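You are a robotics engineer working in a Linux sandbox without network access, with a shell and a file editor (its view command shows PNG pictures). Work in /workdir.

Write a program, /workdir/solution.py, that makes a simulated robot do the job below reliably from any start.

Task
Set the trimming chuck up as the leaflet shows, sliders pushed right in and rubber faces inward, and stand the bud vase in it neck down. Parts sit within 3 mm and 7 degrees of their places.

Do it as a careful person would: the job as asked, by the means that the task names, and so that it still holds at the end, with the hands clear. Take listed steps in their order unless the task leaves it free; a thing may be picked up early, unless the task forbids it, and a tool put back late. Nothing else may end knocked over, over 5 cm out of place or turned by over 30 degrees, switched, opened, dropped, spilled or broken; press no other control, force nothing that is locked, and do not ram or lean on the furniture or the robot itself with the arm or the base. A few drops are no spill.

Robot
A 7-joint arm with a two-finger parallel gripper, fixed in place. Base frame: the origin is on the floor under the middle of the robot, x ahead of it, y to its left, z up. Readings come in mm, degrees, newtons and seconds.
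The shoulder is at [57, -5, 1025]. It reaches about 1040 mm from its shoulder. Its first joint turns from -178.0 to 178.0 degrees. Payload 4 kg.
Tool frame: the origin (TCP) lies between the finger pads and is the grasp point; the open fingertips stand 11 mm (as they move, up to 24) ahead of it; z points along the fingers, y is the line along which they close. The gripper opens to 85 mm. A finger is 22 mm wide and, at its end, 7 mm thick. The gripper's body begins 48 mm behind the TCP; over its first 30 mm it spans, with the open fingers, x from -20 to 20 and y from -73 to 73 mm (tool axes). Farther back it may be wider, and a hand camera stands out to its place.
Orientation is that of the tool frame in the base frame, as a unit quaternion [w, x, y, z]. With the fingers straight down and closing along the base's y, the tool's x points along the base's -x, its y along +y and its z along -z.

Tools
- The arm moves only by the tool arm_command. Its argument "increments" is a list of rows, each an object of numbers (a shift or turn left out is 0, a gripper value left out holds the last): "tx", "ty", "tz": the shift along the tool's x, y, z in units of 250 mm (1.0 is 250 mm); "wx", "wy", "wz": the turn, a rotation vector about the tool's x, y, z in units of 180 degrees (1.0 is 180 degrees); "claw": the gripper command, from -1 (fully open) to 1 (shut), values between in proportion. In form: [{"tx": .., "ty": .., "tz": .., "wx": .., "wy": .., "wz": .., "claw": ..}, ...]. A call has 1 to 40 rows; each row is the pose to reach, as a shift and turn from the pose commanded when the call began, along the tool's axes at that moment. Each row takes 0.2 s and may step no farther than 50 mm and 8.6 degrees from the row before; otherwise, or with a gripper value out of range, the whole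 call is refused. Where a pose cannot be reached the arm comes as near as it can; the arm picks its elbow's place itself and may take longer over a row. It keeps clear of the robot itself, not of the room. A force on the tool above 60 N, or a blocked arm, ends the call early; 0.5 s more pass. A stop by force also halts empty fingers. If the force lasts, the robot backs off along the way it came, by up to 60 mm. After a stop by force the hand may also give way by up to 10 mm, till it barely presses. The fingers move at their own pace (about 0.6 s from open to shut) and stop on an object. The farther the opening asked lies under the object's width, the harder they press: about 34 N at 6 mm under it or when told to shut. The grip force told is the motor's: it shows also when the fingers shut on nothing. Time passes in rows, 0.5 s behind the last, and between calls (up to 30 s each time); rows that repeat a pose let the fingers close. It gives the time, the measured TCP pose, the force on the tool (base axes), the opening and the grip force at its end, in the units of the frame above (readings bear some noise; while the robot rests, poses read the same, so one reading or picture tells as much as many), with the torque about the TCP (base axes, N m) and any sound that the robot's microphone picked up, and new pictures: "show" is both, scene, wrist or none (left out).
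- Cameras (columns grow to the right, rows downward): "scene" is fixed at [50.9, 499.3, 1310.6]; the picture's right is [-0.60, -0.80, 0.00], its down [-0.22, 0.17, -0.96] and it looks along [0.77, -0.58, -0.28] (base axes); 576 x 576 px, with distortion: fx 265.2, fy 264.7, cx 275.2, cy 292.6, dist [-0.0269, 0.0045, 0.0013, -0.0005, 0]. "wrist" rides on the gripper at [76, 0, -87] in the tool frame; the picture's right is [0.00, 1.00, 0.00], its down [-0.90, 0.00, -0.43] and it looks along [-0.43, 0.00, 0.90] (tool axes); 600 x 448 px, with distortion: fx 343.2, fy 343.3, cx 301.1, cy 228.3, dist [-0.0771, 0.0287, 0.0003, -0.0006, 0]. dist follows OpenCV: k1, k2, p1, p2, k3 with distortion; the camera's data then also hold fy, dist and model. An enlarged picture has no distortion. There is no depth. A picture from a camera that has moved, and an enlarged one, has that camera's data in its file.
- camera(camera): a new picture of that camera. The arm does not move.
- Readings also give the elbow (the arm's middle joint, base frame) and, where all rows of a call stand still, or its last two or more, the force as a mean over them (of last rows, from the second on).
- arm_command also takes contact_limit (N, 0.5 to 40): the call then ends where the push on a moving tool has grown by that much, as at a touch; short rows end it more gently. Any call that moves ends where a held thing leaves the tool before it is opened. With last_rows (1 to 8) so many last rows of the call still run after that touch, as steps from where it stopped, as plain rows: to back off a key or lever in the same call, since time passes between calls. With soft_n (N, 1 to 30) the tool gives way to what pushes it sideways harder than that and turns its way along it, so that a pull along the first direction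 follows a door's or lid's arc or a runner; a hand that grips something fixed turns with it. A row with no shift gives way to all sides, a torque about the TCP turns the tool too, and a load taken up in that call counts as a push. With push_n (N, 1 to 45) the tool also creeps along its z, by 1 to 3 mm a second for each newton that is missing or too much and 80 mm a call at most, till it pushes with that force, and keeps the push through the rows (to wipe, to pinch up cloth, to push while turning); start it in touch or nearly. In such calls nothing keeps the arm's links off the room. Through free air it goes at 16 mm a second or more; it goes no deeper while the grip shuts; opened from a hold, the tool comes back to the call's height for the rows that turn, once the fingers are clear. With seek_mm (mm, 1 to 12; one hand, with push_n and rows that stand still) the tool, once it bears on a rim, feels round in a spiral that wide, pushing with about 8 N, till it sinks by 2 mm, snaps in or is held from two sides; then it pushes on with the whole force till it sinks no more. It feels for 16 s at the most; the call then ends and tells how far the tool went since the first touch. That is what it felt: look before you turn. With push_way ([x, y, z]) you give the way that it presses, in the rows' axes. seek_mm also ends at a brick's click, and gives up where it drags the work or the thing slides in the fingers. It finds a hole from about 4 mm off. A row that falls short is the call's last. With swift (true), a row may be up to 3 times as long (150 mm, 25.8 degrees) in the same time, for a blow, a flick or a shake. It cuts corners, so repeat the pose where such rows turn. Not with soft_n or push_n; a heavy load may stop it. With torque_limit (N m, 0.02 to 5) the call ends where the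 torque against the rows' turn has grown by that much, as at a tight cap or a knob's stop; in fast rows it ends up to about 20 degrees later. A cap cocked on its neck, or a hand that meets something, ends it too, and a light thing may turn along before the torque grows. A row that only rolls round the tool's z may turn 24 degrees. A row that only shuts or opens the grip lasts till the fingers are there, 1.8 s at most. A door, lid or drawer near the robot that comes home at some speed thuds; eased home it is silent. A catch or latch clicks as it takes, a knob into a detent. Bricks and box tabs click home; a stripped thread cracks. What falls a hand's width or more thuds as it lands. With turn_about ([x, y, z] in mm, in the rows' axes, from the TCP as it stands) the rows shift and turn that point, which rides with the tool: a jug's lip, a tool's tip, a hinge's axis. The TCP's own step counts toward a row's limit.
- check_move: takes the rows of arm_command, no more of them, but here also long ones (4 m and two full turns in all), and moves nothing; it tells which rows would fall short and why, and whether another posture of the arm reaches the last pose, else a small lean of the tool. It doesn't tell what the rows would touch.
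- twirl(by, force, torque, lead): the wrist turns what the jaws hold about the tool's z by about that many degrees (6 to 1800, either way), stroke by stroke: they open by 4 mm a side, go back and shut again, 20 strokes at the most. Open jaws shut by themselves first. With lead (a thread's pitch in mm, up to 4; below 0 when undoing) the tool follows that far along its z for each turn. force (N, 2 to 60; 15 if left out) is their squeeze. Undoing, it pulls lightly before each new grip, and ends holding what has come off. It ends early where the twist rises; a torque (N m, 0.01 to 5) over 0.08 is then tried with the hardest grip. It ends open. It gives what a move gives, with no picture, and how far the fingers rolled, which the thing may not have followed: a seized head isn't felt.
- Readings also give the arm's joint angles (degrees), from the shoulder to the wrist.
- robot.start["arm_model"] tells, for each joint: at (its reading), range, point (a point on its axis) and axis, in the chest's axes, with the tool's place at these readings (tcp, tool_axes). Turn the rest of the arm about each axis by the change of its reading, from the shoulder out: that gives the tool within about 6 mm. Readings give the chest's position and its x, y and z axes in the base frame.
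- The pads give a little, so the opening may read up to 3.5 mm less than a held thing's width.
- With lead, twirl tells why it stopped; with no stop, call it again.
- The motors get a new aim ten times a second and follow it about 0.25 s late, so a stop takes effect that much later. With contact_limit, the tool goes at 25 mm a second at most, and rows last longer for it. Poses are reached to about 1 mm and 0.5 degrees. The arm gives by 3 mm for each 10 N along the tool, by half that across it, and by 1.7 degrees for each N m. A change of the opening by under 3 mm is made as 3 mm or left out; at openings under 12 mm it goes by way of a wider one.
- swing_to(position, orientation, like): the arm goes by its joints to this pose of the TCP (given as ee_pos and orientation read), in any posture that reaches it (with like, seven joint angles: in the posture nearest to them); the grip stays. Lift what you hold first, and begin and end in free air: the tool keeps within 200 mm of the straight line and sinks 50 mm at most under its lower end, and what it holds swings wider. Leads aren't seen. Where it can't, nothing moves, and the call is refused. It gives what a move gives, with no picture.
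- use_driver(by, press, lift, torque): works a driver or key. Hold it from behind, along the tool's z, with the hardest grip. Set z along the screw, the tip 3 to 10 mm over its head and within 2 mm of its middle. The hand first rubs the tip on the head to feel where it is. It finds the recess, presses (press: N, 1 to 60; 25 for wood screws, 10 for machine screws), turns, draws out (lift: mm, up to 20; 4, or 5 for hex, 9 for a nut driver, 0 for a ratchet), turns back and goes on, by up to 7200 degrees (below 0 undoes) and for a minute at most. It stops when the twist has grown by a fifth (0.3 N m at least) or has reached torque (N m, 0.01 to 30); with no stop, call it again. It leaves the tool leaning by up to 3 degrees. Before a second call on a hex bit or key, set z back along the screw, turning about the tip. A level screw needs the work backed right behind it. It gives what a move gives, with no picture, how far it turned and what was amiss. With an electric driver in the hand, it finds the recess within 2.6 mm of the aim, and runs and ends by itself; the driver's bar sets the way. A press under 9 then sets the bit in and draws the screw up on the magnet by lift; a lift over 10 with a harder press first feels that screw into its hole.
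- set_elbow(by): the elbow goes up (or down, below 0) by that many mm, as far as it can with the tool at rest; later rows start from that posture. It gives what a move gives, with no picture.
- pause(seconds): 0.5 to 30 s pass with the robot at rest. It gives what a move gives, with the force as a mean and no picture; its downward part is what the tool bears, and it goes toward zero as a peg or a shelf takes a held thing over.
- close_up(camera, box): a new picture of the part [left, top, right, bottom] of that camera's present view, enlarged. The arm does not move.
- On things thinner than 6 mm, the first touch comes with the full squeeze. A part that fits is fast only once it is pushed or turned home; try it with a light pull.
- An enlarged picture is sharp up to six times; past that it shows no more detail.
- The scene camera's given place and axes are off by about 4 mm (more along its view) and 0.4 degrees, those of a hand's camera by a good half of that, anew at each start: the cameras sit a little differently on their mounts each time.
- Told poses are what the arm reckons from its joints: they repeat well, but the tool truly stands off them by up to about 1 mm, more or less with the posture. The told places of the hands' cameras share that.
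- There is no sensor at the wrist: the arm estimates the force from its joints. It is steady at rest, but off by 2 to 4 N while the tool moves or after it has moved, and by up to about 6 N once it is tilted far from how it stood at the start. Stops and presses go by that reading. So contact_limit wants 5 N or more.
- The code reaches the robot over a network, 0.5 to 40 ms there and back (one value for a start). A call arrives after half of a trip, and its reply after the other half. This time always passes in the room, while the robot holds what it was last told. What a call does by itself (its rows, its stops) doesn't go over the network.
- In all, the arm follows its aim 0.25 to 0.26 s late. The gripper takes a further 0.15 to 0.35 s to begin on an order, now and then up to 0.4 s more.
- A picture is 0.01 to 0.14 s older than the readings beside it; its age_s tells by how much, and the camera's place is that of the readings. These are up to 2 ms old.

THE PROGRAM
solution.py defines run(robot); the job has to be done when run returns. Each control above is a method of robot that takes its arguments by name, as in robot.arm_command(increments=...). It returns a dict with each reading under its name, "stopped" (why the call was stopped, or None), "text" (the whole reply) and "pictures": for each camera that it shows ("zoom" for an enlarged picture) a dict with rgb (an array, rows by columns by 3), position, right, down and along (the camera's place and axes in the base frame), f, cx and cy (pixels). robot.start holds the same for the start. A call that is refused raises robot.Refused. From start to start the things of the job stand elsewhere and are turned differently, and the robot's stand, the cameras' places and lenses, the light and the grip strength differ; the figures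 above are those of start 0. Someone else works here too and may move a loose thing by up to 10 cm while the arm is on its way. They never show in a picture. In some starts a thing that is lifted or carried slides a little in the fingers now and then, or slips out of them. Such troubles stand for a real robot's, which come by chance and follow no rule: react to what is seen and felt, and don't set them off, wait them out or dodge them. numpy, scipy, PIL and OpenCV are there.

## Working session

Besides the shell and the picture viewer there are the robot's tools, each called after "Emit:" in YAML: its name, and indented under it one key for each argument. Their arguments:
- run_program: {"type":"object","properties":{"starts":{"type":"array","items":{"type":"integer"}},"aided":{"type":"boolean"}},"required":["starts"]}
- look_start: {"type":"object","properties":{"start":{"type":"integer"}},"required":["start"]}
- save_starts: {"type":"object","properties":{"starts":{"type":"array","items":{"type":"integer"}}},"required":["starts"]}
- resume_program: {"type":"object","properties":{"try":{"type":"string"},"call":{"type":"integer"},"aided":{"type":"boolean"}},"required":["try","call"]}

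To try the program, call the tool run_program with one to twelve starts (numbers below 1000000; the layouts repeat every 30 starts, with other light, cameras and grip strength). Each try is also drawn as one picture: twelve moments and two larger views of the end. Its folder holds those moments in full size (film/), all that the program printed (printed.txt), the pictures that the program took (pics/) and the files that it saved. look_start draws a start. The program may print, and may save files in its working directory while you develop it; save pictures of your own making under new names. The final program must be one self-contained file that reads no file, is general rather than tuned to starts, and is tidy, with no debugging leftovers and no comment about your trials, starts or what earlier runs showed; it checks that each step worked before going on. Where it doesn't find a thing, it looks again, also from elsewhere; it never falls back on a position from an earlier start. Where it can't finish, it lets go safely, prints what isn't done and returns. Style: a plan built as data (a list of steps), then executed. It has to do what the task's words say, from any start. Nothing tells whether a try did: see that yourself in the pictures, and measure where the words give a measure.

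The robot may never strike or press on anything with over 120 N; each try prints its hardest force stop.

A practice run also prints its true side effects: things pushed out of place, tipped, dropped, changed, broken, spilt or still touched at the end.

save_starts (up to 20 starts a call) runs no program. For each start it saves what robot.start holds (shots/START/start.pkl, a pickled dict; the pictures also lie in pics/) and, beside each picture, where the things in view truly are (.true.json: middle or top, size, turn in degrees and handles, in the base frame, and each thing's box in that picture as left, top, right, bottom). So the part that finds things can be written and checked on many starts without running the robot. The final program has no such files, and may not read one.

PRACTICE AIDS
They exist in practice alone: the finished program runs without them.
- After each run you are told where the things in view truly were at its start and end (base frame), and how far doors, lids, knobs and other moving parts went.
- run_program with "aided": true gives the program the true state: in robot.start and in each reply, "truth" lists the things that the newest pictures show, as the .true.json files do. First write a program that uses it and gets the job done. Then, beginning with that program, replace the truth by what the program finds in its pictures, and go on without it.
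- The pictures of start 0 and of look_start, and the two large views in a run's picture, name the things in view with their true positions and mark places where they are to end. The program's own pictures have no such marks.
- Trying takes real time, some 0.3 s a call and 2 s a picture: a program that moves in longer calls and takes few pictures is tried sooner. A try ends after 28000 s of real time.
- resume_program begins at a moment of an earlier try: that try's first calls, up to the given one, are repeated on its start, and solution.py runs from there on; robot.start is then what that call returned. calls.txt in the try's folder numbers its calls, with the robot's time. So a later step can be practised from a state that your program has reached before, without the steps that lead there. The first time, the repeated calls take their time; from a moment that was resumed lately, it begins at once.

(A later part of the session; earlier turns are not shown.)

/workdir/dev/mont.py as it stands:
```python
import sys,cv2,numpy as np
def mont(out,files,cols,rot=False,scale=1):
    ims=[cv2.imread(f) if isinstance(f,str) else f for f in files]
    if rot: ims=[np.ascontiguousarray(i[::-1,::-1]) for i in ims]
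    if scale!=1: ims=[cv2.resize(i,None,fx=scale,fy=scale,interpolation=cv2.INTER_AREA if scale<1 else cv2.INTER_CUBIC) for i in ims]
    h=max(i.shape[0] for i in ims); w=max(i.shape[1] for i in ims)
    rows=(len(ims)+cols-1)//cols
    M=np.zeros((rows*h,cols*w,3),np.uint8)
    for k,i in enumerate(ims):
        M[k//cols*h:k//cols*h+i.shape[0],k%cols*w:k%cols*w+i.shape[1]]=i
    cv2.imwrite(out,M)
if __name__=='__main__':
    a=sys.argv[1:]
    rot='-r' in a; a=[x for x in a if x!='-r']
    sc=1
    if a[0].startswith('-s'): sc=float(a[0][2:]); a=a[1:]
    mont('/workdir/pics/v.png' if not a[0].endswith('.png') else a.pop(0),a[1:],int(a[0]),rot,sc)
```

```bash
cd /workdir; cat solution.py; cat dev/geo_plate.py dev/geo_parts.py dev/geo_hole.py dev/colours.py dev/chk.py; ls runs/008_start17 runs/007_start7
```

```text
import pickle
import numpy as np, cv2
from scipy.spatial.transform import Rotation

def frame(R=np.eye(3), p=(0, 0, 0)):
    T = np.eye(4); T[:3, :3], T[:3, 3] = R, p
    return T
def shift(x=0., y=0., z=0.): return frame(p=(x, y, z))
def turn(axis, deg): return frame(Rotation.from_euler(axis, deg, degrees=True).as_matrix())
def rotvec(R): return Rotation.from_matrix(R[:3, :3]).as_rotvec(degrees=True)
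def spin(v): return frame(Rotation.from_rotvec(v, degrees=True).as_matrix())
def wrap(d): return (d + 180) % 360 - 180
inv = np.linalg.inv; norm = np.linalg.norm
FLIP = turn('x', 180)
def hand_pose(p, yaw, pitch=0): return shift(*p) @ turn('z', yaw) @ FLIP @ turn('y', pitch)
def split(T):
    z = T[:3, 2]; ax = np.cross([0, 0, -1], z)
    lean = ax / max(norm(ax), 1e-9) * np.degrees(np.arctan2(norm(ax), -z[2]))
    U = spin(-lean) @ T
    w = T[:3, 3] - 309.5 * z
    az = np.degrees(np.arctan2(w[1], w[0] - 60))
    return lean, az + wrap(np.degrees(np.arctan2(U[1, 0], U[0, 0])) - az)
def between(A, B, step=40, astep=7.5):
    (la, ya), (lb, yb) = split(A), split(B)
    n = int(max(1, np.ceil(norm(B[:3, 3] - A[:3, 3]) / step), np.ceil(np.hypot(norm(lb - la), yb - ya) / astep)))
    return [shift(*(A[:3, 3] + (B[:3, 3] - A[:3, 3]) * u)) @ spin(la + (lb - la) * u) @ turn('z', ya + (yb - ya) * u) @ FLIP for u in np.arange(1, n + 1) / n]
class Arm:
    def __init__(s, robot):
        s.robot = robot; s.take(robot.start); s.aim = s.pose.copy(); s.n = 0
    def take(s, r):
        s.last = r; w, x, y, z = r['orientation']
        s.pose = frame(Rotation.from_quat([x, y, z, w]).as_matrix(), r['ee_pos'])
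    def rows(s, poses, **kw):
        while poses:
            part, poses = poses[:40], poses[40:]
            inc = []
            for T in part:
                D = inv(s.aim) @ T
                inc.append(dict(zip(('tx', 'ty', 'tz', 'wx', 'wy', 'wz'), map(float, [*D[:3, 3] / 250, *rotvec(D) / 180]))))
            s.take(s.robot.arm_command(increments=inc, **kw))
            if s.last['stopped'] or 'out of reach' in s.last['text']:
                print('   !', s.last['stopped'], [l for l in s.last['text'].split('\n') if 'reach' in l])
                s.aim = s.pose.copy(); return False
            s.aim = part[-1]
        return True
    def go(s, T, step=40, hold=0, **kw):
        return s.rows(between(s.aim, T, step) + [T] * hold, **kw)
    def settle(s, T, n=2):
        for _ in range(n):
            e = inv(s.pose) @ T
            if norm(e[:3, 3]) < .2 and norm(rotvec(e)) < .2: break
            s.aim = s.pose.copy(); s.rows([T, T])
    def grip(s, gap):
        s.take(s.robot.arm_command(increments=[{'claw': float(np.clip(1 - gap / 42.5, -1, 1))}]))
    def show(s, tag=''):
        l = s.last; e = inv(s.aim) @ s.pose
        print(tag, 'pos', l['ee_pos'], 'err', (s.pose[:3, 3] - s.aim[:3, 3]).round(1), rotvec(e).round(1), 'F', l['ft_force'], 'gap', l['finger_gap'], l['grasp_force'], 'q', [int(q) for q in l['joint angles']], 't', l['clock'])
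    def shot(s, name, cam='wrist', box=None):
        r = s.robot.camera(camera=cam) if box is None else s.robot.close_up(camera=cam, box=[int(b) for b in box])
        p = r['pictures'][cam if box is None else 'zoom']
        pickle.dump(dict(pic=p, truth=r.get('truth'), last={k: v for k, v in s.last.items() if k != 'pictures'}), open(name + '.pkl', 'wb'))
        cv2.imwrite(name + '.png', p['rgb'][:, :, ::-1]); s.truth = r.get('truth')
        return p
    def home(s, T, like):
        x, y, z, w = Rotation.from_matrix(T[:3, :3]).as_quat()
        s.take(s.robot.swing_to(position=T[:3, 3].tolist(), orientation=[w, x, y, z], like=like)); s.aim = T
def things(t, name): return [o for o in t if o['name'] == name]

def run(robot):
    a = Arm(robot)
    a.home(hand_pose([480, 0, 1000], 0), [0, 20, 0, 70, 0, 90, 0])
    def sh(t): print(t, (a.pose[:3, 3] - a.aim[:3, 3]).round(1), rotvec(inv(a.aim) @ a.pose).round(1), a.last['ft_force'], a.last['clock'])
    G = hand_pose([640, 30, 900], -60)
    a.go(G); sh('arrive')
    for k in range(3): a.rows([G]); sh('null')
    a.take(robot.pause(seconds=3)); sh('pause')
    for d in (.4, .8, 1.2, .8, .4, 0, -.4): a.rows([shift(y=d) @ G]); sh(f'y{d}')
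    for d in (.4, .8, 1.2, .8, .4, 0, -.4): a.rows([shift(x=d) @ G]); sh(f'x{d}')
    for d in (20, 10, 0, -10, -20, -10, 0, 20, 10, 0, -10): a.rows([shift(z=d) @ G]); sh(f'z{d}')
    for d in (-20, -30, -40): a.rows([shift(z=d) @ G], contact_limit=6); sh(f'zc{d}')
    G = hand_pose([560, 0, 1100], 0, 30)
    a.go(G, hold=1)
    for g in (85, 60, 45, 30, 10):
        a.grip(g); a.shot(f'f{g}', box=[120, 200, 480, 448])
    a.grip(45)
    a.go(hand_pose([480, -250, 1180], 20), hold=1)
    pic = robot.start['pictures']['scene']
    for k, yaw in enumerate((-33, 57)):
        a.go(hand_pose([480, -250, 1180], yaw), hold=1)
        d = np.array([480, -250, 1270]) - pic['position']; u = pic['f'] * (d @ pic['right']) / (d @ pic['along']) + pic['cx']; v = pic['f'] * (d @ pic['down']) / (d @ pic['along']) + pic['cy']
        a.shot(f'hand{k}', 'scene', [u - 85, v - 85, u + 85, v + 85])
from vis import *
from mont import mont
import sys
views=[load(f'../runs/006_start1/pl{k}z.pkl') for k in range(9)]
names='ap zh zs zl zf w li lo le lc R'.split()
g0=[40,27,25.4,27,12.5,15.8,11.2,18.7,78,5,115]
def plate(g,sol=False):
    a,zh,zs,zl,zf,w,li,lo,le,lc,R=g
    hexa=[(a/np.cos(np.pi/6)*np.cos(t),a/np.cos(np.pi/6)*np.sin(t)) for t in np.radians(np.arange(30,390,60))]
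    E=ring(hexa,zh); S=[prism(hexa,0,zh)]
    for k in range(3):
        T=xyza(0,0,0,120*k); e=[]
        for s in(1,-1):
            e+=[((a,s*li,zl),(le-lc,s*li,zl)),((a,s*lo,zl),(le,s*lo,zl)),((le,s*(li+4),zl),(le,s*lo,zl)),((le,s*w,zs),(113,s*w,zs)),((le,s*w,zf),(113,s*w,zf))]
            S.append(ap(T,box(a,le-lc,s*li,s*lo,zl-5,zl)))
        ts=np.radians(np.linspace(9,111,35)); arc=[(R*np.cos(t),R*np.sin(t)) for t in ts]
        e+=ring(arc,zs)[:-1]
        ts=np.radians(np.linspace(-7,7,6)); e+=ring([(R*np.cos(t),R*np.sin(t)) for t in ts],zf)[:-1]
        S.append(ap(T,prism(arc[::3]+[arc[-1],(113,w),(w/np.tan(np.pi/3),w),tuple(ap(xyza(0,0,0,120),[[113,-w,0]])[0,:2])],0,zs)))
        E+=[ap(T,q) for q in e]
    return E,([solid(s) for s in S] if sol else None)
def nofing(v,Pc,uv):
    u=Pc[:,:2]/Pc[:,2:]*343.2+[301,228]
    return ~((u[:,1]>275)&(abs(u[:,0]-301)>108))
def model(x,i,sol=False):
    g=g0 if len(x)==10 else x[10:21]
    E,S=plate(g,sol); T=views[i].told@twist(x[4:10])
    if len(x)>21: T=T4(p=x[21+3*i:24+3*i])@T
    return np.linalg.inv(T)@xyza(*x[:4]),E,S
if __name__=='__main__':
    x=[534,78,740,-57,0,0,0,0,0,0]
    x,r,o=fit(views,model,x,[14,10],extra=nofing,step=5); print(x.round(2))
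    x,r,o=fit(views,model,list(x)+g0,[10,6,4,3],extra=nofing,step=4,prior=lambda x:[(x[11]-27)*100,(x[20]-115)*100,(x[19]-5)*100]); print(x[:10].round(2),dict(zip(names,x[10:].round(2))),[np.median(abs(q)).round(2) for q in r])
    x,r,o=fit(views,model,list(x)+[0]*27,[4,3,2],extra=nofing,step=4,prior=lambda x:np.r_[(x[11]-27)*100,(x[20]-115)*100,(x[19]-5)*100,x[21:]*1]); print(x[:10].round(2),dict(zip(names,x[10:].round(2))),x[21:].reshape(-1,3).round(2),[np.median(abs(q)).round(2) for q in r])
    mont('../pics/b.png',[draw(views[i],*model(x,i,True),sc=1.5) for i in (0,5,6,7)],2)
from vis import *
from mont import mont
from geo_plate import nofing
HE=twist([-0.4,-0.25,-3.1,0.13,-0.22,-0.06])
def rect(a,b,x=0): return [(x+a,b),(x-a,b),(x-a,-b),(x+a,-b)]
def short(E,c):
    out=[]
    for a,b in E:
        a=np.array(a,float);b=np.array(b,float);d=(b-a)/np.linalg.norm(b-a); out.append((a+d*c,b-d*c))
    return out
def slider(g):
    a,b,h,fa,fb,fz,ho,hi,hz,c,hx=g
    E=short(ring(rect(a-c,b-c),h),1.5)+short(ring(rect(a,b),h-c),1.5)+short(ring(rect(fa,fb),fz),3)+short(ring(rect(fa,fb),0),3)+ring(rect(ho,ho,hx),h)+ring(rect(hi,hi,hx),hz)
    E+=[((x,y,fz+2),(x,y,h-2)) for x,y in rect(a-.5,b-.5)]
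    S=[box(-a+.6,-hi-1,-b+.6,b-.6,0,h),box(hi+1,a-.6,-b+.6,b-.6,0,h),box(-a+.6,a-.6,hi+1,b-.6,0,h),box(-a+.6,a-.6,-b+.6,-hi-1,0,h),box(-fa,fa,-fb,fb,0,fz),box(-a+1,a-1,-b+1,b-1,0,hz-1)]
    return E,S
def jaw(g):
    x0,x1,b,h,c,xr,zr,br=g
    L=(x1-x0)/2;m=(x0+x1)/2
    E=ring(rect(L-c,b-c,m),h)+ring(rect(L,b,m),h-c)+ring(rect(L,b,m),0)+[((x,y,1),(x,y,h-1)) for x,y in rect(L,b,m)]
    E+=[((xr,br,zr),(xr,-br,zr)),((xr,br,0),(xr,-br,0))]
    for s in(1,-1): E+=[((xr,s*br,0),(xr,s*br,zr))]
    return E,[box(x0,x1,-b,b,0,h-c),box(xr,x0,-br,br,0,zr)]
def block(g):
    a,b,h,p,r,zt,c,ho=g
    E=short(ring(rect(a,b),h)+ring(rect(a,b),0),4); S=[box(-a,a,-b,b,0,h)]
    for x in(-p,0,p):
        E+=ring(rect(r-c,r-c,x),zt)+[((u,v,h+3),(u,v,zt-2)) for u,v in rect(r,r,x)]+ring(rect(ho,ho,x),h)
        S.append(box(x-r,x+r,-r,r,0,zt-1))
    return E,S
def go(files,fn,g0,names,pose,out):
    views=[load(f) for f in files]
    def model(x,i,sol=False):
        E,S=fn(g0 if len(x)==3 else x[3:3+len(g0)]); T=views[i].told@HE
        k=3+len(g0)
        if len(x)>k: T=T4(p=x[k+3*i:k+3*i+3])@T
        return np.linalg.inv(T)@xyza(x[0],x[1],740,x[2]),E,([solid(s) for s in S] if sol else None)
    x,r,o=fit(views,model,pose,[14,8,5],extra=nofing,step=1.5)
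    k=3+len(g0)
    x,r,o=fit(views,model,list(x)+g0+[0]*3*len(views),[6,4,3,2,2],extra=nofing,step=1.5,prior=lambda x:np.r_[x[k:]*3,(x[3:k]-g0)*.5],ming=3)
    print(x[:3].round(2),dict(zip(names.split(),x[3:].round(2))),x[k:].round(1),[np.median(abs(q)).round(2) for q in r])
    return [draw(views[i],*model(x,i,True)) for i in out]
if __name__=='__main__':
  R5='../runs/005_start1/';R6='../runs/006_start1/'
  ims=go([R6+f'der{k}z.pkl' for k in range(4)]+[R5+'slider0z.pkl'],slider,[15,10,36,16,15,5,6.8,5.3,34.5,.8,0],'a b h fa fb fz ho hi hz c hx',[489,317,-157],[0,1,2])
  ims+=go([R6+f'jaw{k}z.pkl' for k in range(3)]+[R5+'jaw1z.pkl'],jaw,[-15,19,11,28,.8,-19,20,10.5],'x0 x1 b h c xr zr br',[547,267,105],[0,1,3])
  ims+=go([R6+f'ock{k}z.pkl' for k in range(3)]+[R5+'lockz.pkl'],block,[57.5,23,24,36,5,76,1,7],'a b h p r zt c ho',[476,-181,-118],[0,2,3])
  mont('../pics/b.png',ims,3)
from vis import *
from mont import mont
from geo_parts import rect
v=load('../runs/008_start17/under.pkl')
T0=v.tool@T4(np.diag([1,-1,-1.]),(0,0,34))
def model(x,i,sol=False):
    hx,ho,hi,hz=x[6:]
    x0,x1,b,h=-14.5,19,11,28
    E=ring(rect((x1-x0)/2,b,(x0+x1)/2),0)+[((u,w,1),(u,w,27)) for u,w in rect((x1-x0)/2,b,(x0+x1)/2)]+ring(rect((x1-x0)/2,b,(x0+x1)/2),27.2)+ring(rect(ho,ho,hx),0)+ring(rect(hi,hi,hx),hz)+[((-19,-10.5,0),(-19,10.5,0))]
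    return np.linalg.inv(v.told)@T0@twist(x[:6]),E,[solid(box(x0,x1,-b,b,2.5,28))]
best=None
for dx in range(-6,7,3):
  for dy in range(-6,7,3):
    x,r,o=fit([v],model,[dx,dy,0,0,0,0,6,7,5.3,1.5],[20,10,5,3],step=1.5,prior=lambda x:np.r_[x[3:6]*5,x[2]*.3,(x[9]-1.5)*3])
    s=(abs(r[0])<.7).sum()
    if best is None or s>best[0]: best=(s,x)
x=best[1];print(best);cv2.imwrite('../pics/a.png',draw(v,*model(x,0),sc=1.5))
from vis import *
import json,glob,collections
from mont import mont
S=collections.defaultdict(list); ims=[]
for d in sorted(glob.glob('../shots/*'),key=lambda s:int(s.split('/')[-1])):
    s=pickle.load(open(d+'/start.pkl','rb')); pic=s['pictures']['wrist']
    T=json.load(open(d+'/pics/000_wrist.true.json'))['things']
    rgb=cv2.GaussianBlur(pic['rgb'],(0,0),1); hsv=cv2.cvtColor(rgb,cv2.COLOR_RGB2HSV_FULL).astype(float)*[360/256,1/255,1]
    m=(hsv[...,0]>70)&(hsv[...,0]<170)&(hsv[...,1]>.1)&(hsv[...,2]>60)
    if m.sum()<5000: continue
    tab=np.median(rgb[m],axis=0); S['table'].append([*np.median(hsv[m],axis=0),*(tab/tab.sum())])
    nrm=rgb/tab*[135,175,135]
    h2=cv2.cvtColor(nrm.astype(np.float32),cv2.COLOR_RGB2HSV)
    ims.append(pic['rgb'][:,:,::-1])
    for o in T:
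        if 'box' not in o: continue
        c=np.array(o['centre']); top=np.array([*c[:2],o['foot_top_z'][1]]); R=Rz(o['yaw'])
        pts={'chuck slider':[top+R@[11,0,0]],'chuck jaw':[top],'rod block':[top+R@[18,15,0]],'upturned bud vase':[top],'bisque collar':[top+R@[26,0,0]],'chuck plate':[top,top+R@[0,80,-2]@np.eye(3)],'torn screen':[top+[-56,0,-8]]}.get(o['name'],[])
        if o['name']=='upturned bud vase':
            dd=pic['position']-c; dd[2]=0; pts.append(c+dd/np.linalg.norm(dd)*28+[0,0,20])
        if o['name']=='chuck plate': pts[1]=top+Rz(o['yaw']+90)@[80,0,-2]
        for k,p in enumerate(pts):
            u,v=project(pic,p)[0].astype(int)
            if 0<=u<600 and 0<=v<430 and (v<275 or abs(u-301)<105): S[o['name']+str(k)].append([*hsv[v,u],*h2[v,u]])
for k,v in S.items():
    v=np.array(v); print(k,len(v)); 
    for q in (0,5,50,95,100): print('   ',np.percentile(v,q,axis=0).round(2))
mont('../pics/b.png',ims[:48],8,scale=.37)
from vis import *
import glob
o=[]
for d in glob.glob('../shots/*'):
    s=pickle.load(open(d+'/start.pkl','rb')); p=s['pictures']['wrist']; R=quat_R(s['orientation'])
    o.append([*R.T@(p['position']-s['ee_pos']),*R.T@p['along'],p['f'],p['cx'],p['cy'],p['dist'][0],*p['rgb'].shape[:2],s['finger_gap'],s['ee_pos'][2]])
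o=np.array(o);print(o.min(0).round(2));print(o.max(0).round(2))
from geo_parts import HE
from mont import mont
ims=[]
prof=np.array([(13,0),(14.5,1.5),(14.5,3),(12,8),(11.5,24),(14,30),(26,47),(28,54),(28,98),(26.5,103),(22.5,106)])
for f in ['005_start1/vasez','006_start1/ase1z','006_start1/ase0z']:
    v=load(f'../runs/{f}.pkl'); T=np.linalg.inv(v.told@HE)@xyza(675.3,-153,740,0)
    # side view resampled on the plane through the axis that faces the camera
    C=np.linalg.inv(T)[:3,3]; az=np.arctan2(C[1],C[0])
    im=cv2.resize(v.rgb[:,:,::-1],None,fx=2,fy=2,interpolation=cv2.INTER_CUBIC)
    for r,z in prof:
        t=np.linspace(0,2*np.pi,60)
        for u in v.pix(ap(T,np.c_[r*np.cos(t),r*np.sin(t),z+0*t])):
            cv2.circle(im,tuple(int(q) for q in (u+.5)*2),1,(0,0,255),-1)
    x0=int(v.pix(ap(T,[[0,0,60]]))[0,0]*2)
    ims.append(im[:,max(0,x0-300):x0+300])
mont('../pics/a.png',ims,3)
runs/007_start7:
calls.txt
film
film.png
pics
printed.txt
s0.pkl
s0.png
s1.pkl
s1.png
s2.pkl
s2.png
s3.pkl
s3.png
solution.py

runs/008_start17:
calls.txt
film
film.png
hand.pkl
hand.png
jaw_above.pkl
jaw_above.png
jaw_at.pkl
jaw_at.png
jaw_held.pkl
jaw_held.png
jaw_shown.pkl
jaw_shown.png
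jaw_shut.pkl
jaw_shut.png
pics
printed.txt
rod_above.pkl
rod_above.png
rod_at.pkl
rod_at.png
rod_held.pkl
rod_held.png
rod_hover.pkl
rod_hover.png
rod_in.pkl
rod_in.png
rod_shut.pkl
rod_shut.png
sl_above.pkl
sl_above.png
sl_at.pkl
sl_at.png
sl_done.pkl
sl_done.png
sl_held.pkl
sl_held.png
sl_hover.pkl
sl_hover.png
sl_in.pkl
sl_in.png
sl_low.pkl
sl_low.png
sl_shut.pkl
sl_shut.png
solution.py
tmp.pkl
tmp.png
under.pkl
under.png
```

View /workdir/start0/pics/000_scene.png

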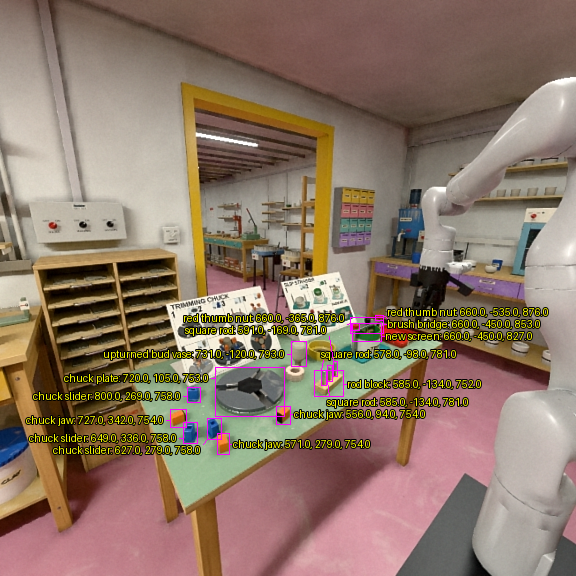

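```bash
cd /workdir; python3 dev/mont.py -r -s0.8 pics/a.png 4 runs/007_start7/s[0-3].png runs/007_start8/s[0-3].png runs/007_start28/s[0-3].png
```

```text
(no output)
```

View /workdir/pics/a.png

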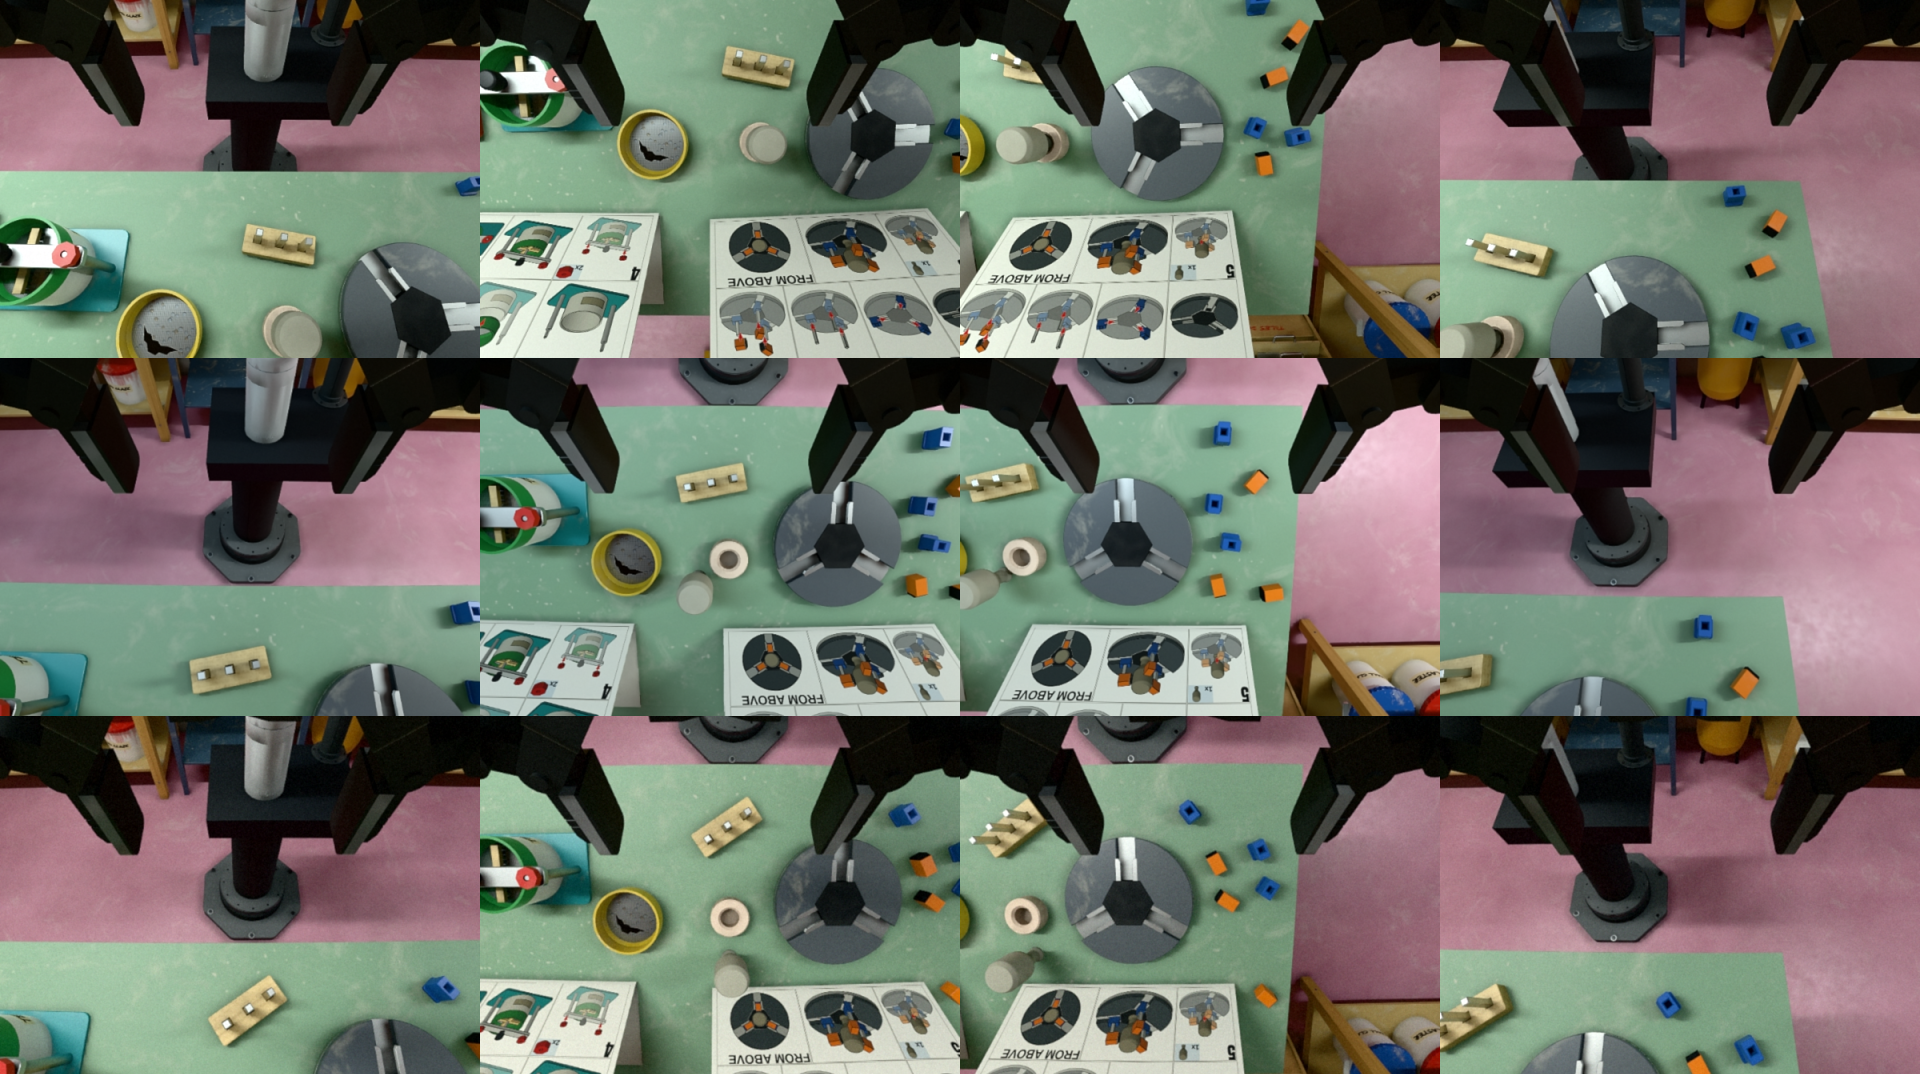

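```bash
cd /workdir; R=runs/008_start17; python3 dev/mont.py -r -s0.8 pics/a.png 4 $R/sl_above.png $R/sl_held.png $R/sl_hover.png $R/sl_done.png $R/rod_above.png $R/rod_held.png $R/rod_hover.png $R/rod_in.png $R/jaw_above.png $R/jaw_at.png $R/jaw_held.png $R/under.png; ls runs/004_start1 runs/005_start1 runs/006_start1; cat $R/printed.txt | cut -c1-220 | head -60; sed -n '/def run/,$p' $R/solution.py
```

```text
runs/004_start1:
calls.txt
film
film.png
leaf.pkl
leaf.png
leaf0.pkl
leaf0.png
leaf1.pkl
leaf1.png
leaf2.pkl
leaf2.png
leaf3.pkl
leaf3.png
pics
plate0.pkl
plate0.png
plate1.pkl
plate1.png
printed.txt
solution.py

runs/005_start1:
calls.txt
film
film.png
jaw0.pkl
jaw0.png
jaw0z.pkl
jaw0z.png
jaw1.pkl
jaw1.png
jaw1z.pkl
jaw1z.png
jaw2.pkl
jaw2.png
jaw2z.pkl
jaw2z.png
leaf.pkl
leaf.png
leaf0.pkl
leaf0.png
leaf1.pkl
leaf1.png
leaf2.pkl
leaf2.png
leaf3.pkl
leaf3.png
lock.pkl
lock.png
lockz.pkl
lockz.png
pics
printed.txt
slider0.pkl
slider0.png
slider0z.pkl
slider0z.png
slider1.pkl
slider1.png
slider1z.pkl
slider1z.png
slider2.pkl
slider2.png
slider2z.pkl
slider2z.png
solution.py
vase.pkl
vase.png
vasez.pkl
vasez.png

runs/006_start1:
ase0.pkl
ase0.png
ase0z.pkl
ase0z.png
ase1.pkl
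ase1.png
ase1z.pkl
ase1z.png
ase2.pkl
ase2.png
ase2z.pkl
ase2z.png
ase3.pkl
ase3.png
ase3z.pkl
ase3z.png
calls.txt
der0.pkl
der0.png
der0z.pkl
der0z.png
der1.pkl
der1.png
der1z.pkl
der1z.png
der2.pkl
der2.png
der2z.pkl
der2z.png
der3.pkl
der3.png
der3z.pkl
der3z.png
film
film.png
jaw0.pkl
jaw0.png
jaw0z.pkl
jaw0z.png
jaw1.pkl
jaw1.png
jaw1z.pkl
jaw1z.png
jaw2.pkl
jaw2.png
jaw2z.pkl
jaw2z.png
jaw3.pkl
jaw3.png
jaw3z.pkl
jaw3z.png
ock0.pkl
ock0.png
ock0z.pkl
ock0z.png
ock1.pkl
ock1.png
ock1z.pkl
ock1z.png
ock2.pkl
ock2.png
ock2z.pkl
ock2z.png
ock3.pkl
ock3.png
ock3z.pkl
ock3z.png
pics
pl0.pkl
pl0.png
pl0f.pkl
pl0f.png
pl0z.pkl
pl0z.png
pl1.pkl
pl1.png
pl1f.pkl
pl1f.png
pl1z.pkl
pl1z.png
pl2.pkl
pl2.png
pl2f.pkl
pl2f.png
pl2z.pkl
pl2z.png
pl3.pkl
pl3.png
pl3f.pkl
pl3f.png
pl3z.pkl
pl3z.png
pl4.pkl
pl4.png
pl4f.pkl
pl4f.png
pl4z.pkl
pl4z.png
pl5.pkl
pl5.png
pl5f.pkl
pl5f.png
pl5z.pkl
pl5z.png
pl6.pkl
pl6.png
pl6f.pkl
pl6f.png
pl6z.pkl
pl6z.png
pl7.pkl
pl7.png
pl7f.pkl
pl7f.png
pl7z.pkl
pl7z.png
pl8.pkl
pl8.png
pl8f.pkl
pl8f.png
pl8z.pkl
pl8z.png
printed.txt
solution.py
open pos [521.2, 352.7, 852.4] err [ 0.2 -0.3  0.4] [-0.   0.2  0.2] F [-0.9, 1.1, 1.4] gap 45.2 0.1 q [27, 48, -20, 72, 17, 62, -27] t 12.4
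down pos [521.3, 352.9, 782.1] err [ 0.3 -0.1  0.1] [-0.1 -0.1  0.1] F [0.9, 2.2, 0.4] gap 45.2 0.1 q [27, 54, -18, 74, 18, 54, -28] t 13.5
settled pos [520.2, 353.5, 782.4] err [-0.8  0.5  0.4] [ 0.2  0.3 -0.4] F [-0.8, 2.2, -0.3] gap 45.2 0.1 q [27, 53, -18, 75, 18, 53, -28] t 15.4
shut pos [520.3, 353.6, 781.9] err [-0.7  0.6 -0.1] [ 0.2  0.3 -0.4] F [-1.6, 1.3, -0.7] gap 20.0 30.0 q [27, 53, -18, 75, 18, 53, -28] t 16.8
lifted pos [519.8, 353.0, 852.6] err [-1.2  0.   0.6] [ 0.2  0.3 -0.3] F [-0.3, 0.5, -0.7] gap 20.0 30.3 q [26, 48, -21, 72, 18, 61, -27] t 17.9
hover pos [635.1, 18.0, 812.3] err [ 0.1 -0.1  0.3] [-0.1  0.2  0.3] F [-0.9, 1.6, -1.3] gap 20.0 29.5 q [1, 48, 0, 75, 0, 55, -62] t 23.7
   ! stopped in row 1: the force on the tool changed by as much as was asked; the commanded pose now lies on the row's line, as far along as the tool got []
lowered pos [634.3, 17.9, 793.9] err [0. 0. 0.] [0. 0. 0.] F [-1.7, 0.0, 1.0] gap 20.0 29.6 q [1, 50, 0, 76, 0, 52, -62] t 25.4
gap: 20.0
grasp_force: 29.6
joint angles: [1.5, 50.4, -0.5, 76.7, 0.8, 52.9, -62.6]
elbow: [383.9, 3.1, 1292.9]
joints allow a turn about the tool's z of: [150.0, -280.0]
chest position: [-0.0, -0.1, 1025.0]
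chest axes: [[1.0, 0.0, 0.0], [0.0, 1.0, 0.0], [0.0, 0.0, 1.0]]
stopped in row 1: the force on the tool changed by as much as was asked; the commanded pose now lies on the row's line, as far along as the tool got
rest pos [634.6, 17.9, 793.9] err [0.3 0.  0. ] [0. 0. 0.] F [-1.5, -0.3, 0.7] gap 20.0 30.7 q [1, 50, 0, 76, 0, 52, -62] t 26.6
up pos [635.2, 18.1, 795.0] err [ 0.2 -0.  -0.5] [0.2 0.  0.3] F [-3.4, -1.3, -1.1] gap 20.0 30.1 q [1, 50, 0, 76, 0, 52, -62] t 27.6
pushed pos [613.9, 55.7, 794.6] err [ 2.9 -4.  -0.9] [ 0.3  0.5 -0.1] F [1.9, -5.1, -5.4] gap 20.0 30.3 q [5, 48, 0, 81, 0, 49, -66] t 30.0

ee_pos: [613.9, 55.7, 794.6]
orientation: [0.0, 0.866, -0.499, 0.005]
ft_force: [1.9, -5.1, -5.4]
moment: [-0.21, -0.29, 0.22]
finger_gap: 20.0
grasp_force: 30.3
joint angles: [5.7, 48.0, -0.2, 81.9, 0.6, 49.7, -66.1]
elbow: [371.9, 26.0, 1305.9]
joints allow a turn about the tool's z of: [150.0, -280.0]
chest position: [0.1, -0.2, 1025.0]
chest axes: [[1.0, 0.0, -0.0002], [0.0, 1.0, 0.0001], [0.0002, -0.0001, 1.0]]
rest pos [613.9, 55.7, 794.6] err [ 2.9 -4.  -0.9] [ 0.3  0.5 -0.1] F [2.0, -5.1, -5.6] gap 20.0 30.1 q [5, 48, 0, 81, 0, 49, -66] t 31.2
   truth chuck slider [614.0, 54.0, 771.0] -60.0 0 [753.0, 789.0]
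   truth chuck plate [586.0, 103.0, 753.0] -90.0 0 [740.0, 767.0]
released pos [614.0, 55.8, 794.8] err [ 3.  -3.9 -0.7] [ 0.2  0.6 -0.1] F [-0.7, 0.6, -1.0] gap 40.4 0.1 q [5, 48, 0, 81, 0, 49, -66] t 32.8
   truth chuck slider [614.0, 54.0, 770.0] -60.0 0 [752.0, 788.0]
open pos [439.6, -110.3, 938.7] err [ 0.6 -0.3 -1.3] [ 0.4 -0.2  0.1] F [-1.5, 2.1, 0.4] gap 30.4 0.0 q [-13, 18, 3, 105, -2, 55, -46] t 37.5
down pos [439.4, -110.0, 818.6] err [ 0.4  0.  -1.4] [ 0.3 -0.2  0.1] F [-1.4, 0.2, 0.7] gap 30.4 0.1 q [-15, 30, 2, 114, -2, 34, -46] t 38.9
settled pos [438.9, -109.7, 820.7] err [-0.1  0.3  0.7] [ 0.1  0.1 -0.4] F [-0.6, 1.1, -0.9] gap 30.4 0.0 q [-14, 30, 2, 114, -1, 35, -46] t 40.7
shut pos [438.9, -109.7, 820.7] err [-0.1  0.3  0.7] [ 0.1  0.1 -0.4] F [-0.5, 1.3, -0.8] gap 10.0 29.5 q [-14, 30, 2, 114, -1, 35, -46] t 42.1
lifted pos [439.0, -110.7, 940.9] err [ 0.  -0.7  0.9] [ 0.1  0.1 -0.4] F [-0.6, 0.0, -0.6] gap 10.0 30.1 q [-13, 18, 3, 105, -1, 56, -47] t 43.5
hover pos [613.8, 53.9, 869.9] err [-0.2 -0.6 -0.6] [0.1 0.1 0.2] F [-1.2, 0.4, -0.2] gap 10.0 29.8 q [5, 42, 0, 77, 0, 60, -66] t 48.5
   ! stopped in row 2: the force on the tool changed by as much as was asked; the commanded pose now lies on the row's line, as far along as the tool got []
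lowered pos [614.1, 54.7, 842.6] err [0. 0. 0.] [-0. -0. -0.] F [-1.3, 0.5, 1.3] gap 10.0 29.2 q [5, 44, 0, 79, 0, 56, -65] t 50.5
released pos [614.2, 54.7, 842.6] err [0.1 0.  0. ] [-0.2 -0.  -0. ] F [-1.2, 0.5, 0.8] gap 30.0 0.1 q [5, 44, 0, 79, 0, 56, -65] t 51.9
   truth square rod [614.0, 54.0, 803.0] -60.0 0 [768.0, 838.0]
open pos [519.7, 265.5, 883.5] err [-0.3  0.5 -0.5] [ 0.2 -0.2  0.2] F [0.2, -0.5, 1.0] gap 44.8 0.0 q [10, 43, -36, 81, 27, 63, 39] t 59.0
down pos [519.5, 264.6, 773.5] err [-0.5 -0.4 -0.5] [ 0.2 -0.2  0.1] F [-1.2, 1.5, 0.1] gap 44.8 0.1 q [11, 52, -32, 87, 33, 50, 34] t 60.3
settled pos [519.9, 265.1, 774.3] err [-0.1  0.1  0.3] [ 0.2 -0.1 -0.3] F [-2.0, 1.5, 1.0] gap 44.8 0.1 q [11, 52, -32, 86, 33, 50, 34] t 62.2
shut pos [519.8, 265.0, 774.1] err [-0.2  0.   0.1] [ 0.2 -0.1 -0.3] F [-1.9, 1.5, 1.0] gap 22.0 29.8 q [11, 52, -32, 86, 33, 50, 34] t 63.4
lifted pos [520.1, 265.1, 884.5] err [0.1 0.1 0.5] [ 0.1 -0.1 -0.3] F [-1.9, 1.0, -0.3] gap 22.0 30.1 q [9, 43, -36, 81, 27, 63, 39] t 64.8
shown pos [451.8, -299.9, 1151.5] err [1.8 0.1 1.5] [ 0.2 -0.   0.2] F [-2.3, 3.1, -1.2] gap 22.0 29.9 q [0, 31, -1, 115, 92, 95, -146] t 77.7
def run(robot):
    a = Arm(robot); T = robot.start['truth']
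    a.home(hand_pose([480, 0, 1000], 0), [0, 20, 0, 70, 0, 90, 0])
    scene_zoom(a, 'hand', np.array([480, 0, 1100]), 100)
    pl = things(T, 'chuck plate')[0]; P = shift(*pl['centre'][:2], 740) @ turn('z', pl['yaw'] + 30)
    o = things(T, 'chuck slider')[0]
    pick(a, [*o['centre'][:2], 782], wrap(2 * o['yaw']) / 2, 45, 70, 'sl')
    at = lambda r, z, y=0: hand_pose((P @ [r, y, z, 1])[:3], pl['yaw'] + 30)
    a.go(at(98, 110)); a.go(at(98, 42 + 30), hold=1); a.settle(at(98, 72)); a.show('hover'); a.shot('sl_hover')
    a.go(at(98, 42 + 8), contact_limit=6); a.show('lowered'); print(a.last['text'][-420:]); a.shot('sl_low')
    a.rows([a.aim] * 3); a.show('rest')
    z = 42 + 12.5
    a.go(at(98, z + 1), hold=1); a.show('up')
    a.go(at(50, z + 1), contact_limit=10); a.show('pushed'); print(a.last['text'][-420:]); a.shot('sl_in')
    a.rows([a.aim] * 3); a.show('rest')
    tr(a, 'chuck slider', a.pose); tr(a, 'chuck plate', a.pose)
    a.grip(40); a.show('released'); a.go(at(56, 200), hold=1); a.shot('sl_done'); tr(a, 'chuck slider', at(56, 40))
    o = things(T, 'square rod')[0]
    pick(a, [*o['centre'][:2], 820], o['yaw'], 30, 120, 'rod')
    a.go(at(56, 200)); a.go(at(56, 48.5 + 74 + 8), hold=1); a.settle(at(56, 48.5 + 74 + 8)); a.show('hover'); a.shot('rod_hover')
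    a.go(at(56, 74 + 14), contact_limit=8); a.show('lowered'); a.shot('rod_in')
    a.grip(30); a.show('released'); a.go(at(56, 200), hold=1); tr(a, 'square rod', at(56, 60))
    o = things(T, 'chuck jaw')[0]
    pick(a, [*o['centre'][:2], 774], o['yaw'], 45, 110, 'jaw')
    a.go(hand_pose([450, -100, 1100], o['yaw'])); a.go(hand_pose([450, -100, 1100], -90))
    a.go(hand_pose([450, -300, 1150], -90, 95), hold=1); a.show('shown')
    scene_zoom(a, 'under', a.pose[:3, 3] + 20 * a.pose[:3, 2], 35)
    a.shot('jaw_shown')
```

View /workdir/pics/a.png

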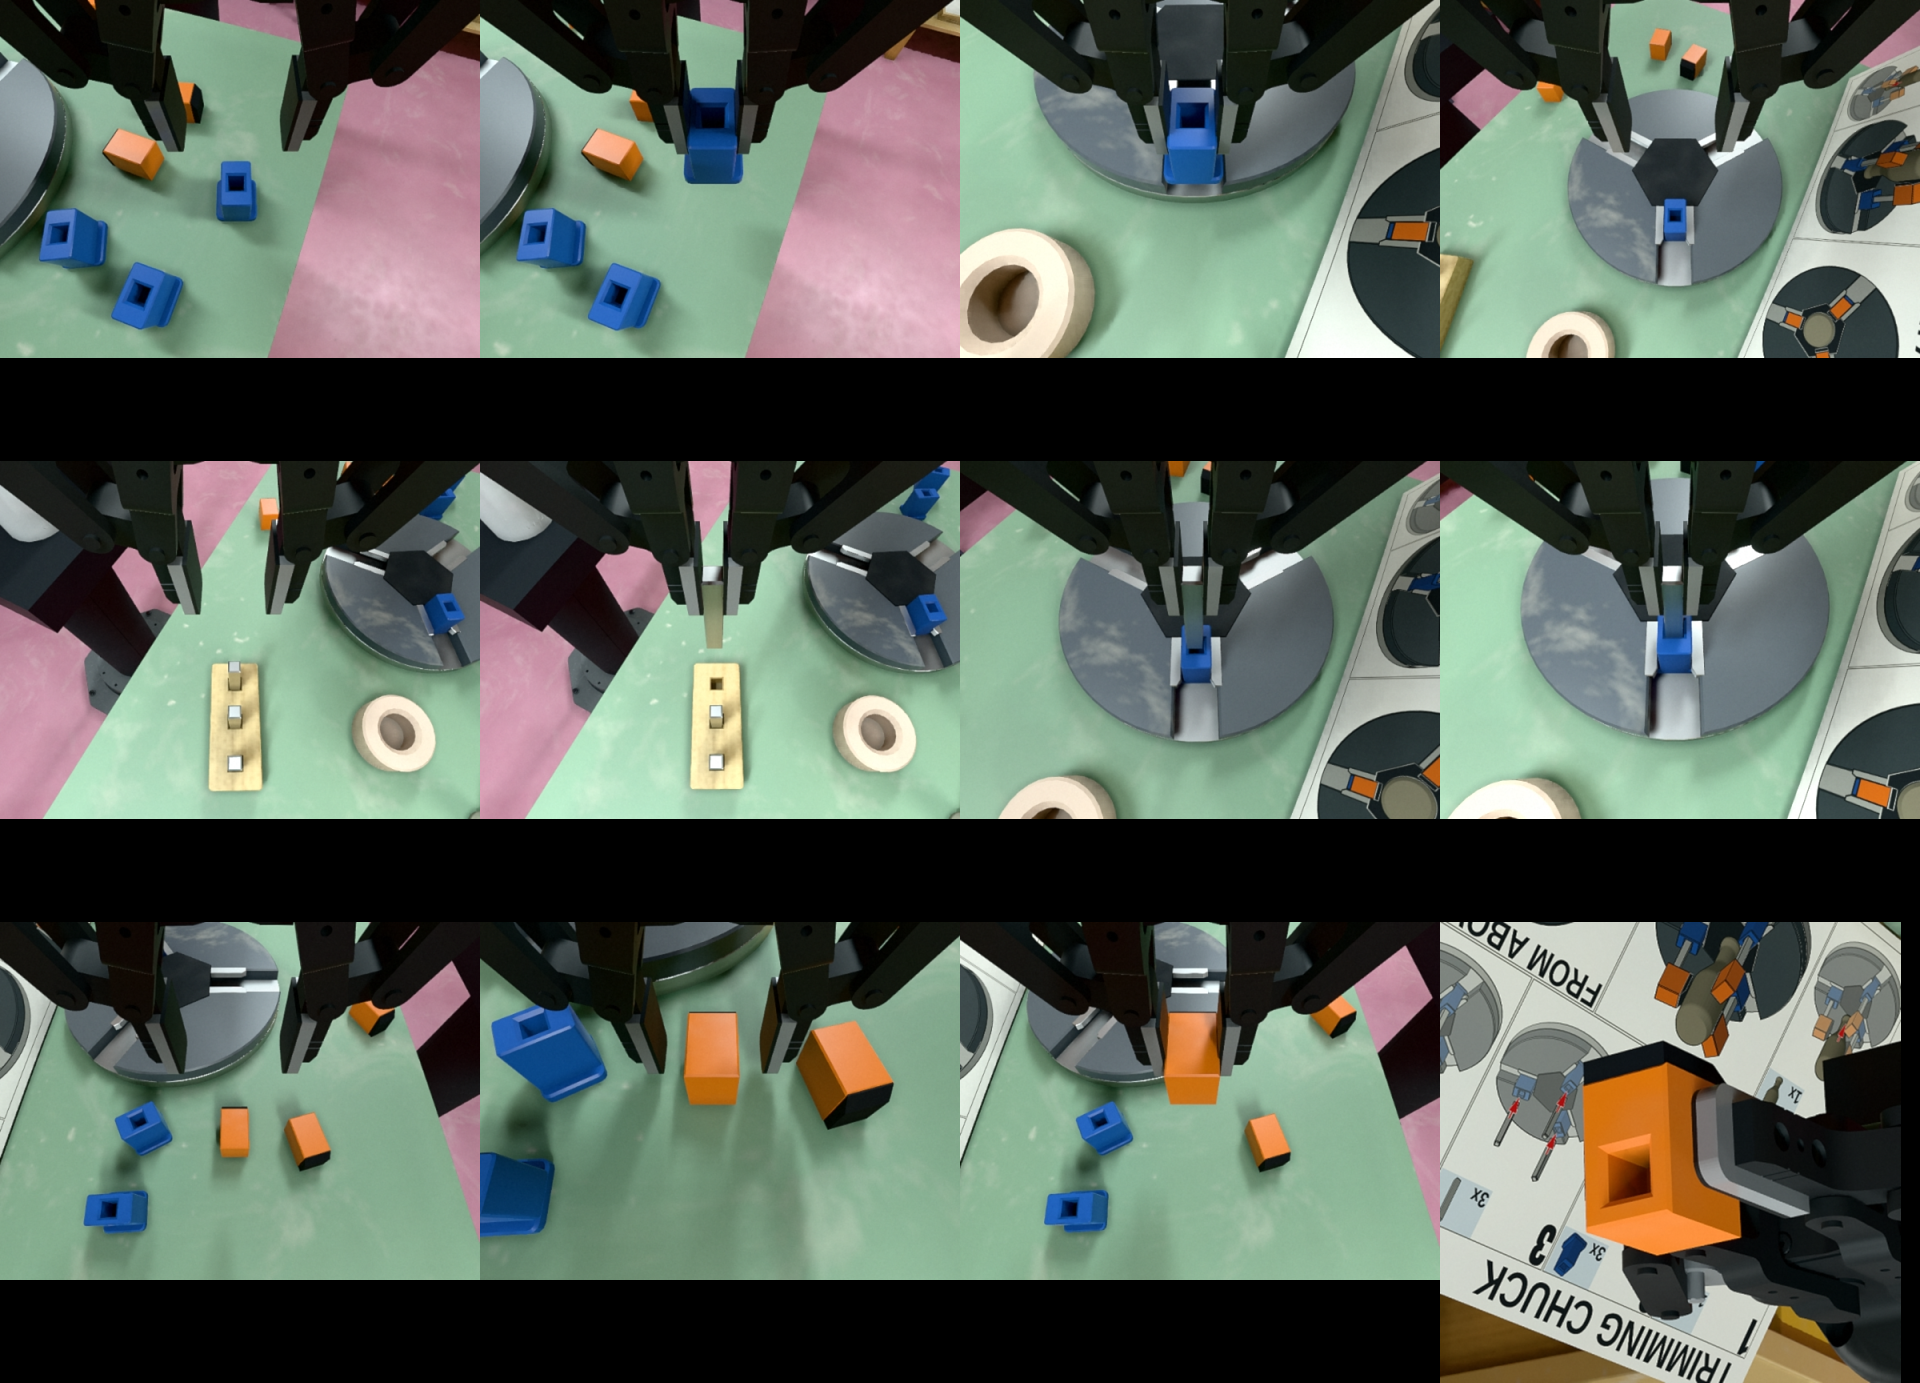

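```bash
cd /workdir; awk '/^== 17 /,/^== 18 /' truth.txt; sed -n '/def things/,/def run/p' runs/008_start17/solution.py; python3 dev/mont.py -r pics/a.png 3 runs/005_start1/leaf.png runs/005_start1/leaf[0-3].png
```

```text
== 17 [449.8, 97.2, 1071.7] [0.001, -0.001, 1.0, 0.0] [-30.4, 24.5, -66.5, 85.9, 22.4, 84.2, 143.7] [-0.0, -0.1, 1025.0] [ 220.6 -649.  1310.5] [ 0.4734  0.772  -0.4242]
    bisque collar [595.0, -90.0, 755.0] [68.0, 68.0, 30.0] -90.0 0 [740.0, 770.0]
    chuck jaw [520.0, 265.0, 754.0] [38.0, 22.0, 28.0] 90.0 0 [740.0, 768.0]
    chuck jaw [461.0, 275.0, 754.0] [38.0, 22.0, 28.0] -74.0 0 [740.0, 768.0]
    chuck jaw [375.0, 137.0, 754.0] [38.0, 22.0, 28.0] -61.0 0 [740.0, 768.0]
    chuck plate [586.0, 103.0, 753.0] [230.0, 230.0, 27.0] -90.0 0 [740.0, 767.0]
    chuck slider [521.0, 353.0, 758.0] [32.0, 30.0, 36.0] 22.0 0 [740.0, 776.0]
    chuck slider [605.0, 328.0, 758.0] [32.0, 30.0, 36.0] 4.0 0 [740.0, 776.0]
    chuck slider [594.0, 263.0, 758.0] [32.0, 30.0, 36.0] 28.0 0 [740.0, 776.0]
    leaflet [818.0, 153.0, 873.0] [420.0, 193.0, 265.0] -90.0 0 [740.0, 1005.0]
    rod block [454.0, -143.0, 752.0] [115.0, 46.0, 24.0] -65.0 0 [740.0, 764.0]
    square rod [439.0, -110.0, 781.0] [10.0, 10.0, 70.0] -65.0 0 [746.0, 816.0]
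    square rod [454.0, -143.0, 781.0] [10.0, 10.0, 70.0] -65.0 0 [746.0, 816.0]
    square rod [469.0, -175.0, 781.0] [10.0, 10.0, 70.0] -65.0 0 [746.0, 816.0]
    upturned bud vase [697.0, -135.0, 793.0] [56.0, 56.0, 106.0] -62.0 0 [740.0, 846.0]
== 18 [314.9, 333.9, 1000.5] [-0.001, -0.001, 1.0, -0.001] [52.2, 17.8, -0.3, 93.8, 0.1, 68.6, 127.6] [-0.1, -0.1, 1024.8] [ 220.5 -499.3 1470.1] [ 0.4279  0.5712 -0.7004]
def things(t, name): return [o for o in t if o['name'] == name]

def tr(a, name, near):
    a.shot('tmp')
    o = min(things(a.truth, name), key=lambda o: norm(np.array(o['centre']) - near[:3, 3]))
    print('   truth', name, o['centre'], o['yaw'], o['tilt'], o['foot_top_z'])
def scene_zoom(a, name, P, half):
    pic = a.robot.start['pictures']['scene']
    d = P - pic['position']; u = pic['f'] * (d @ pic['right']) / (d @ pic['along']) + pic['cx']; v = pic['f'] * (d @ pic['down']) / (d @ pic['along']) + pic['cy']
    a.shot(name, 'scene', [u - half, v - half, u + half, v + half])
def pick(a, p, yaw, gap, lift, name):
    G = hand_pose(p, yaw)
    a.go(shift(z=lift) @ G); a.grip(gap); a.show('open'); a.shot(name + '_above')
    a.go(G, hold=1); a.show('down'); a.settle(G); a.show('settled'); a.shot(name + '_at')
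    a.grip(0); a.show('shut'); a.shot(name + '_shut')
    a.go(shift(z=lift) @ G, hold=1); a.show('lifted'); a.shot(name + '_held')
def run(robot):
```

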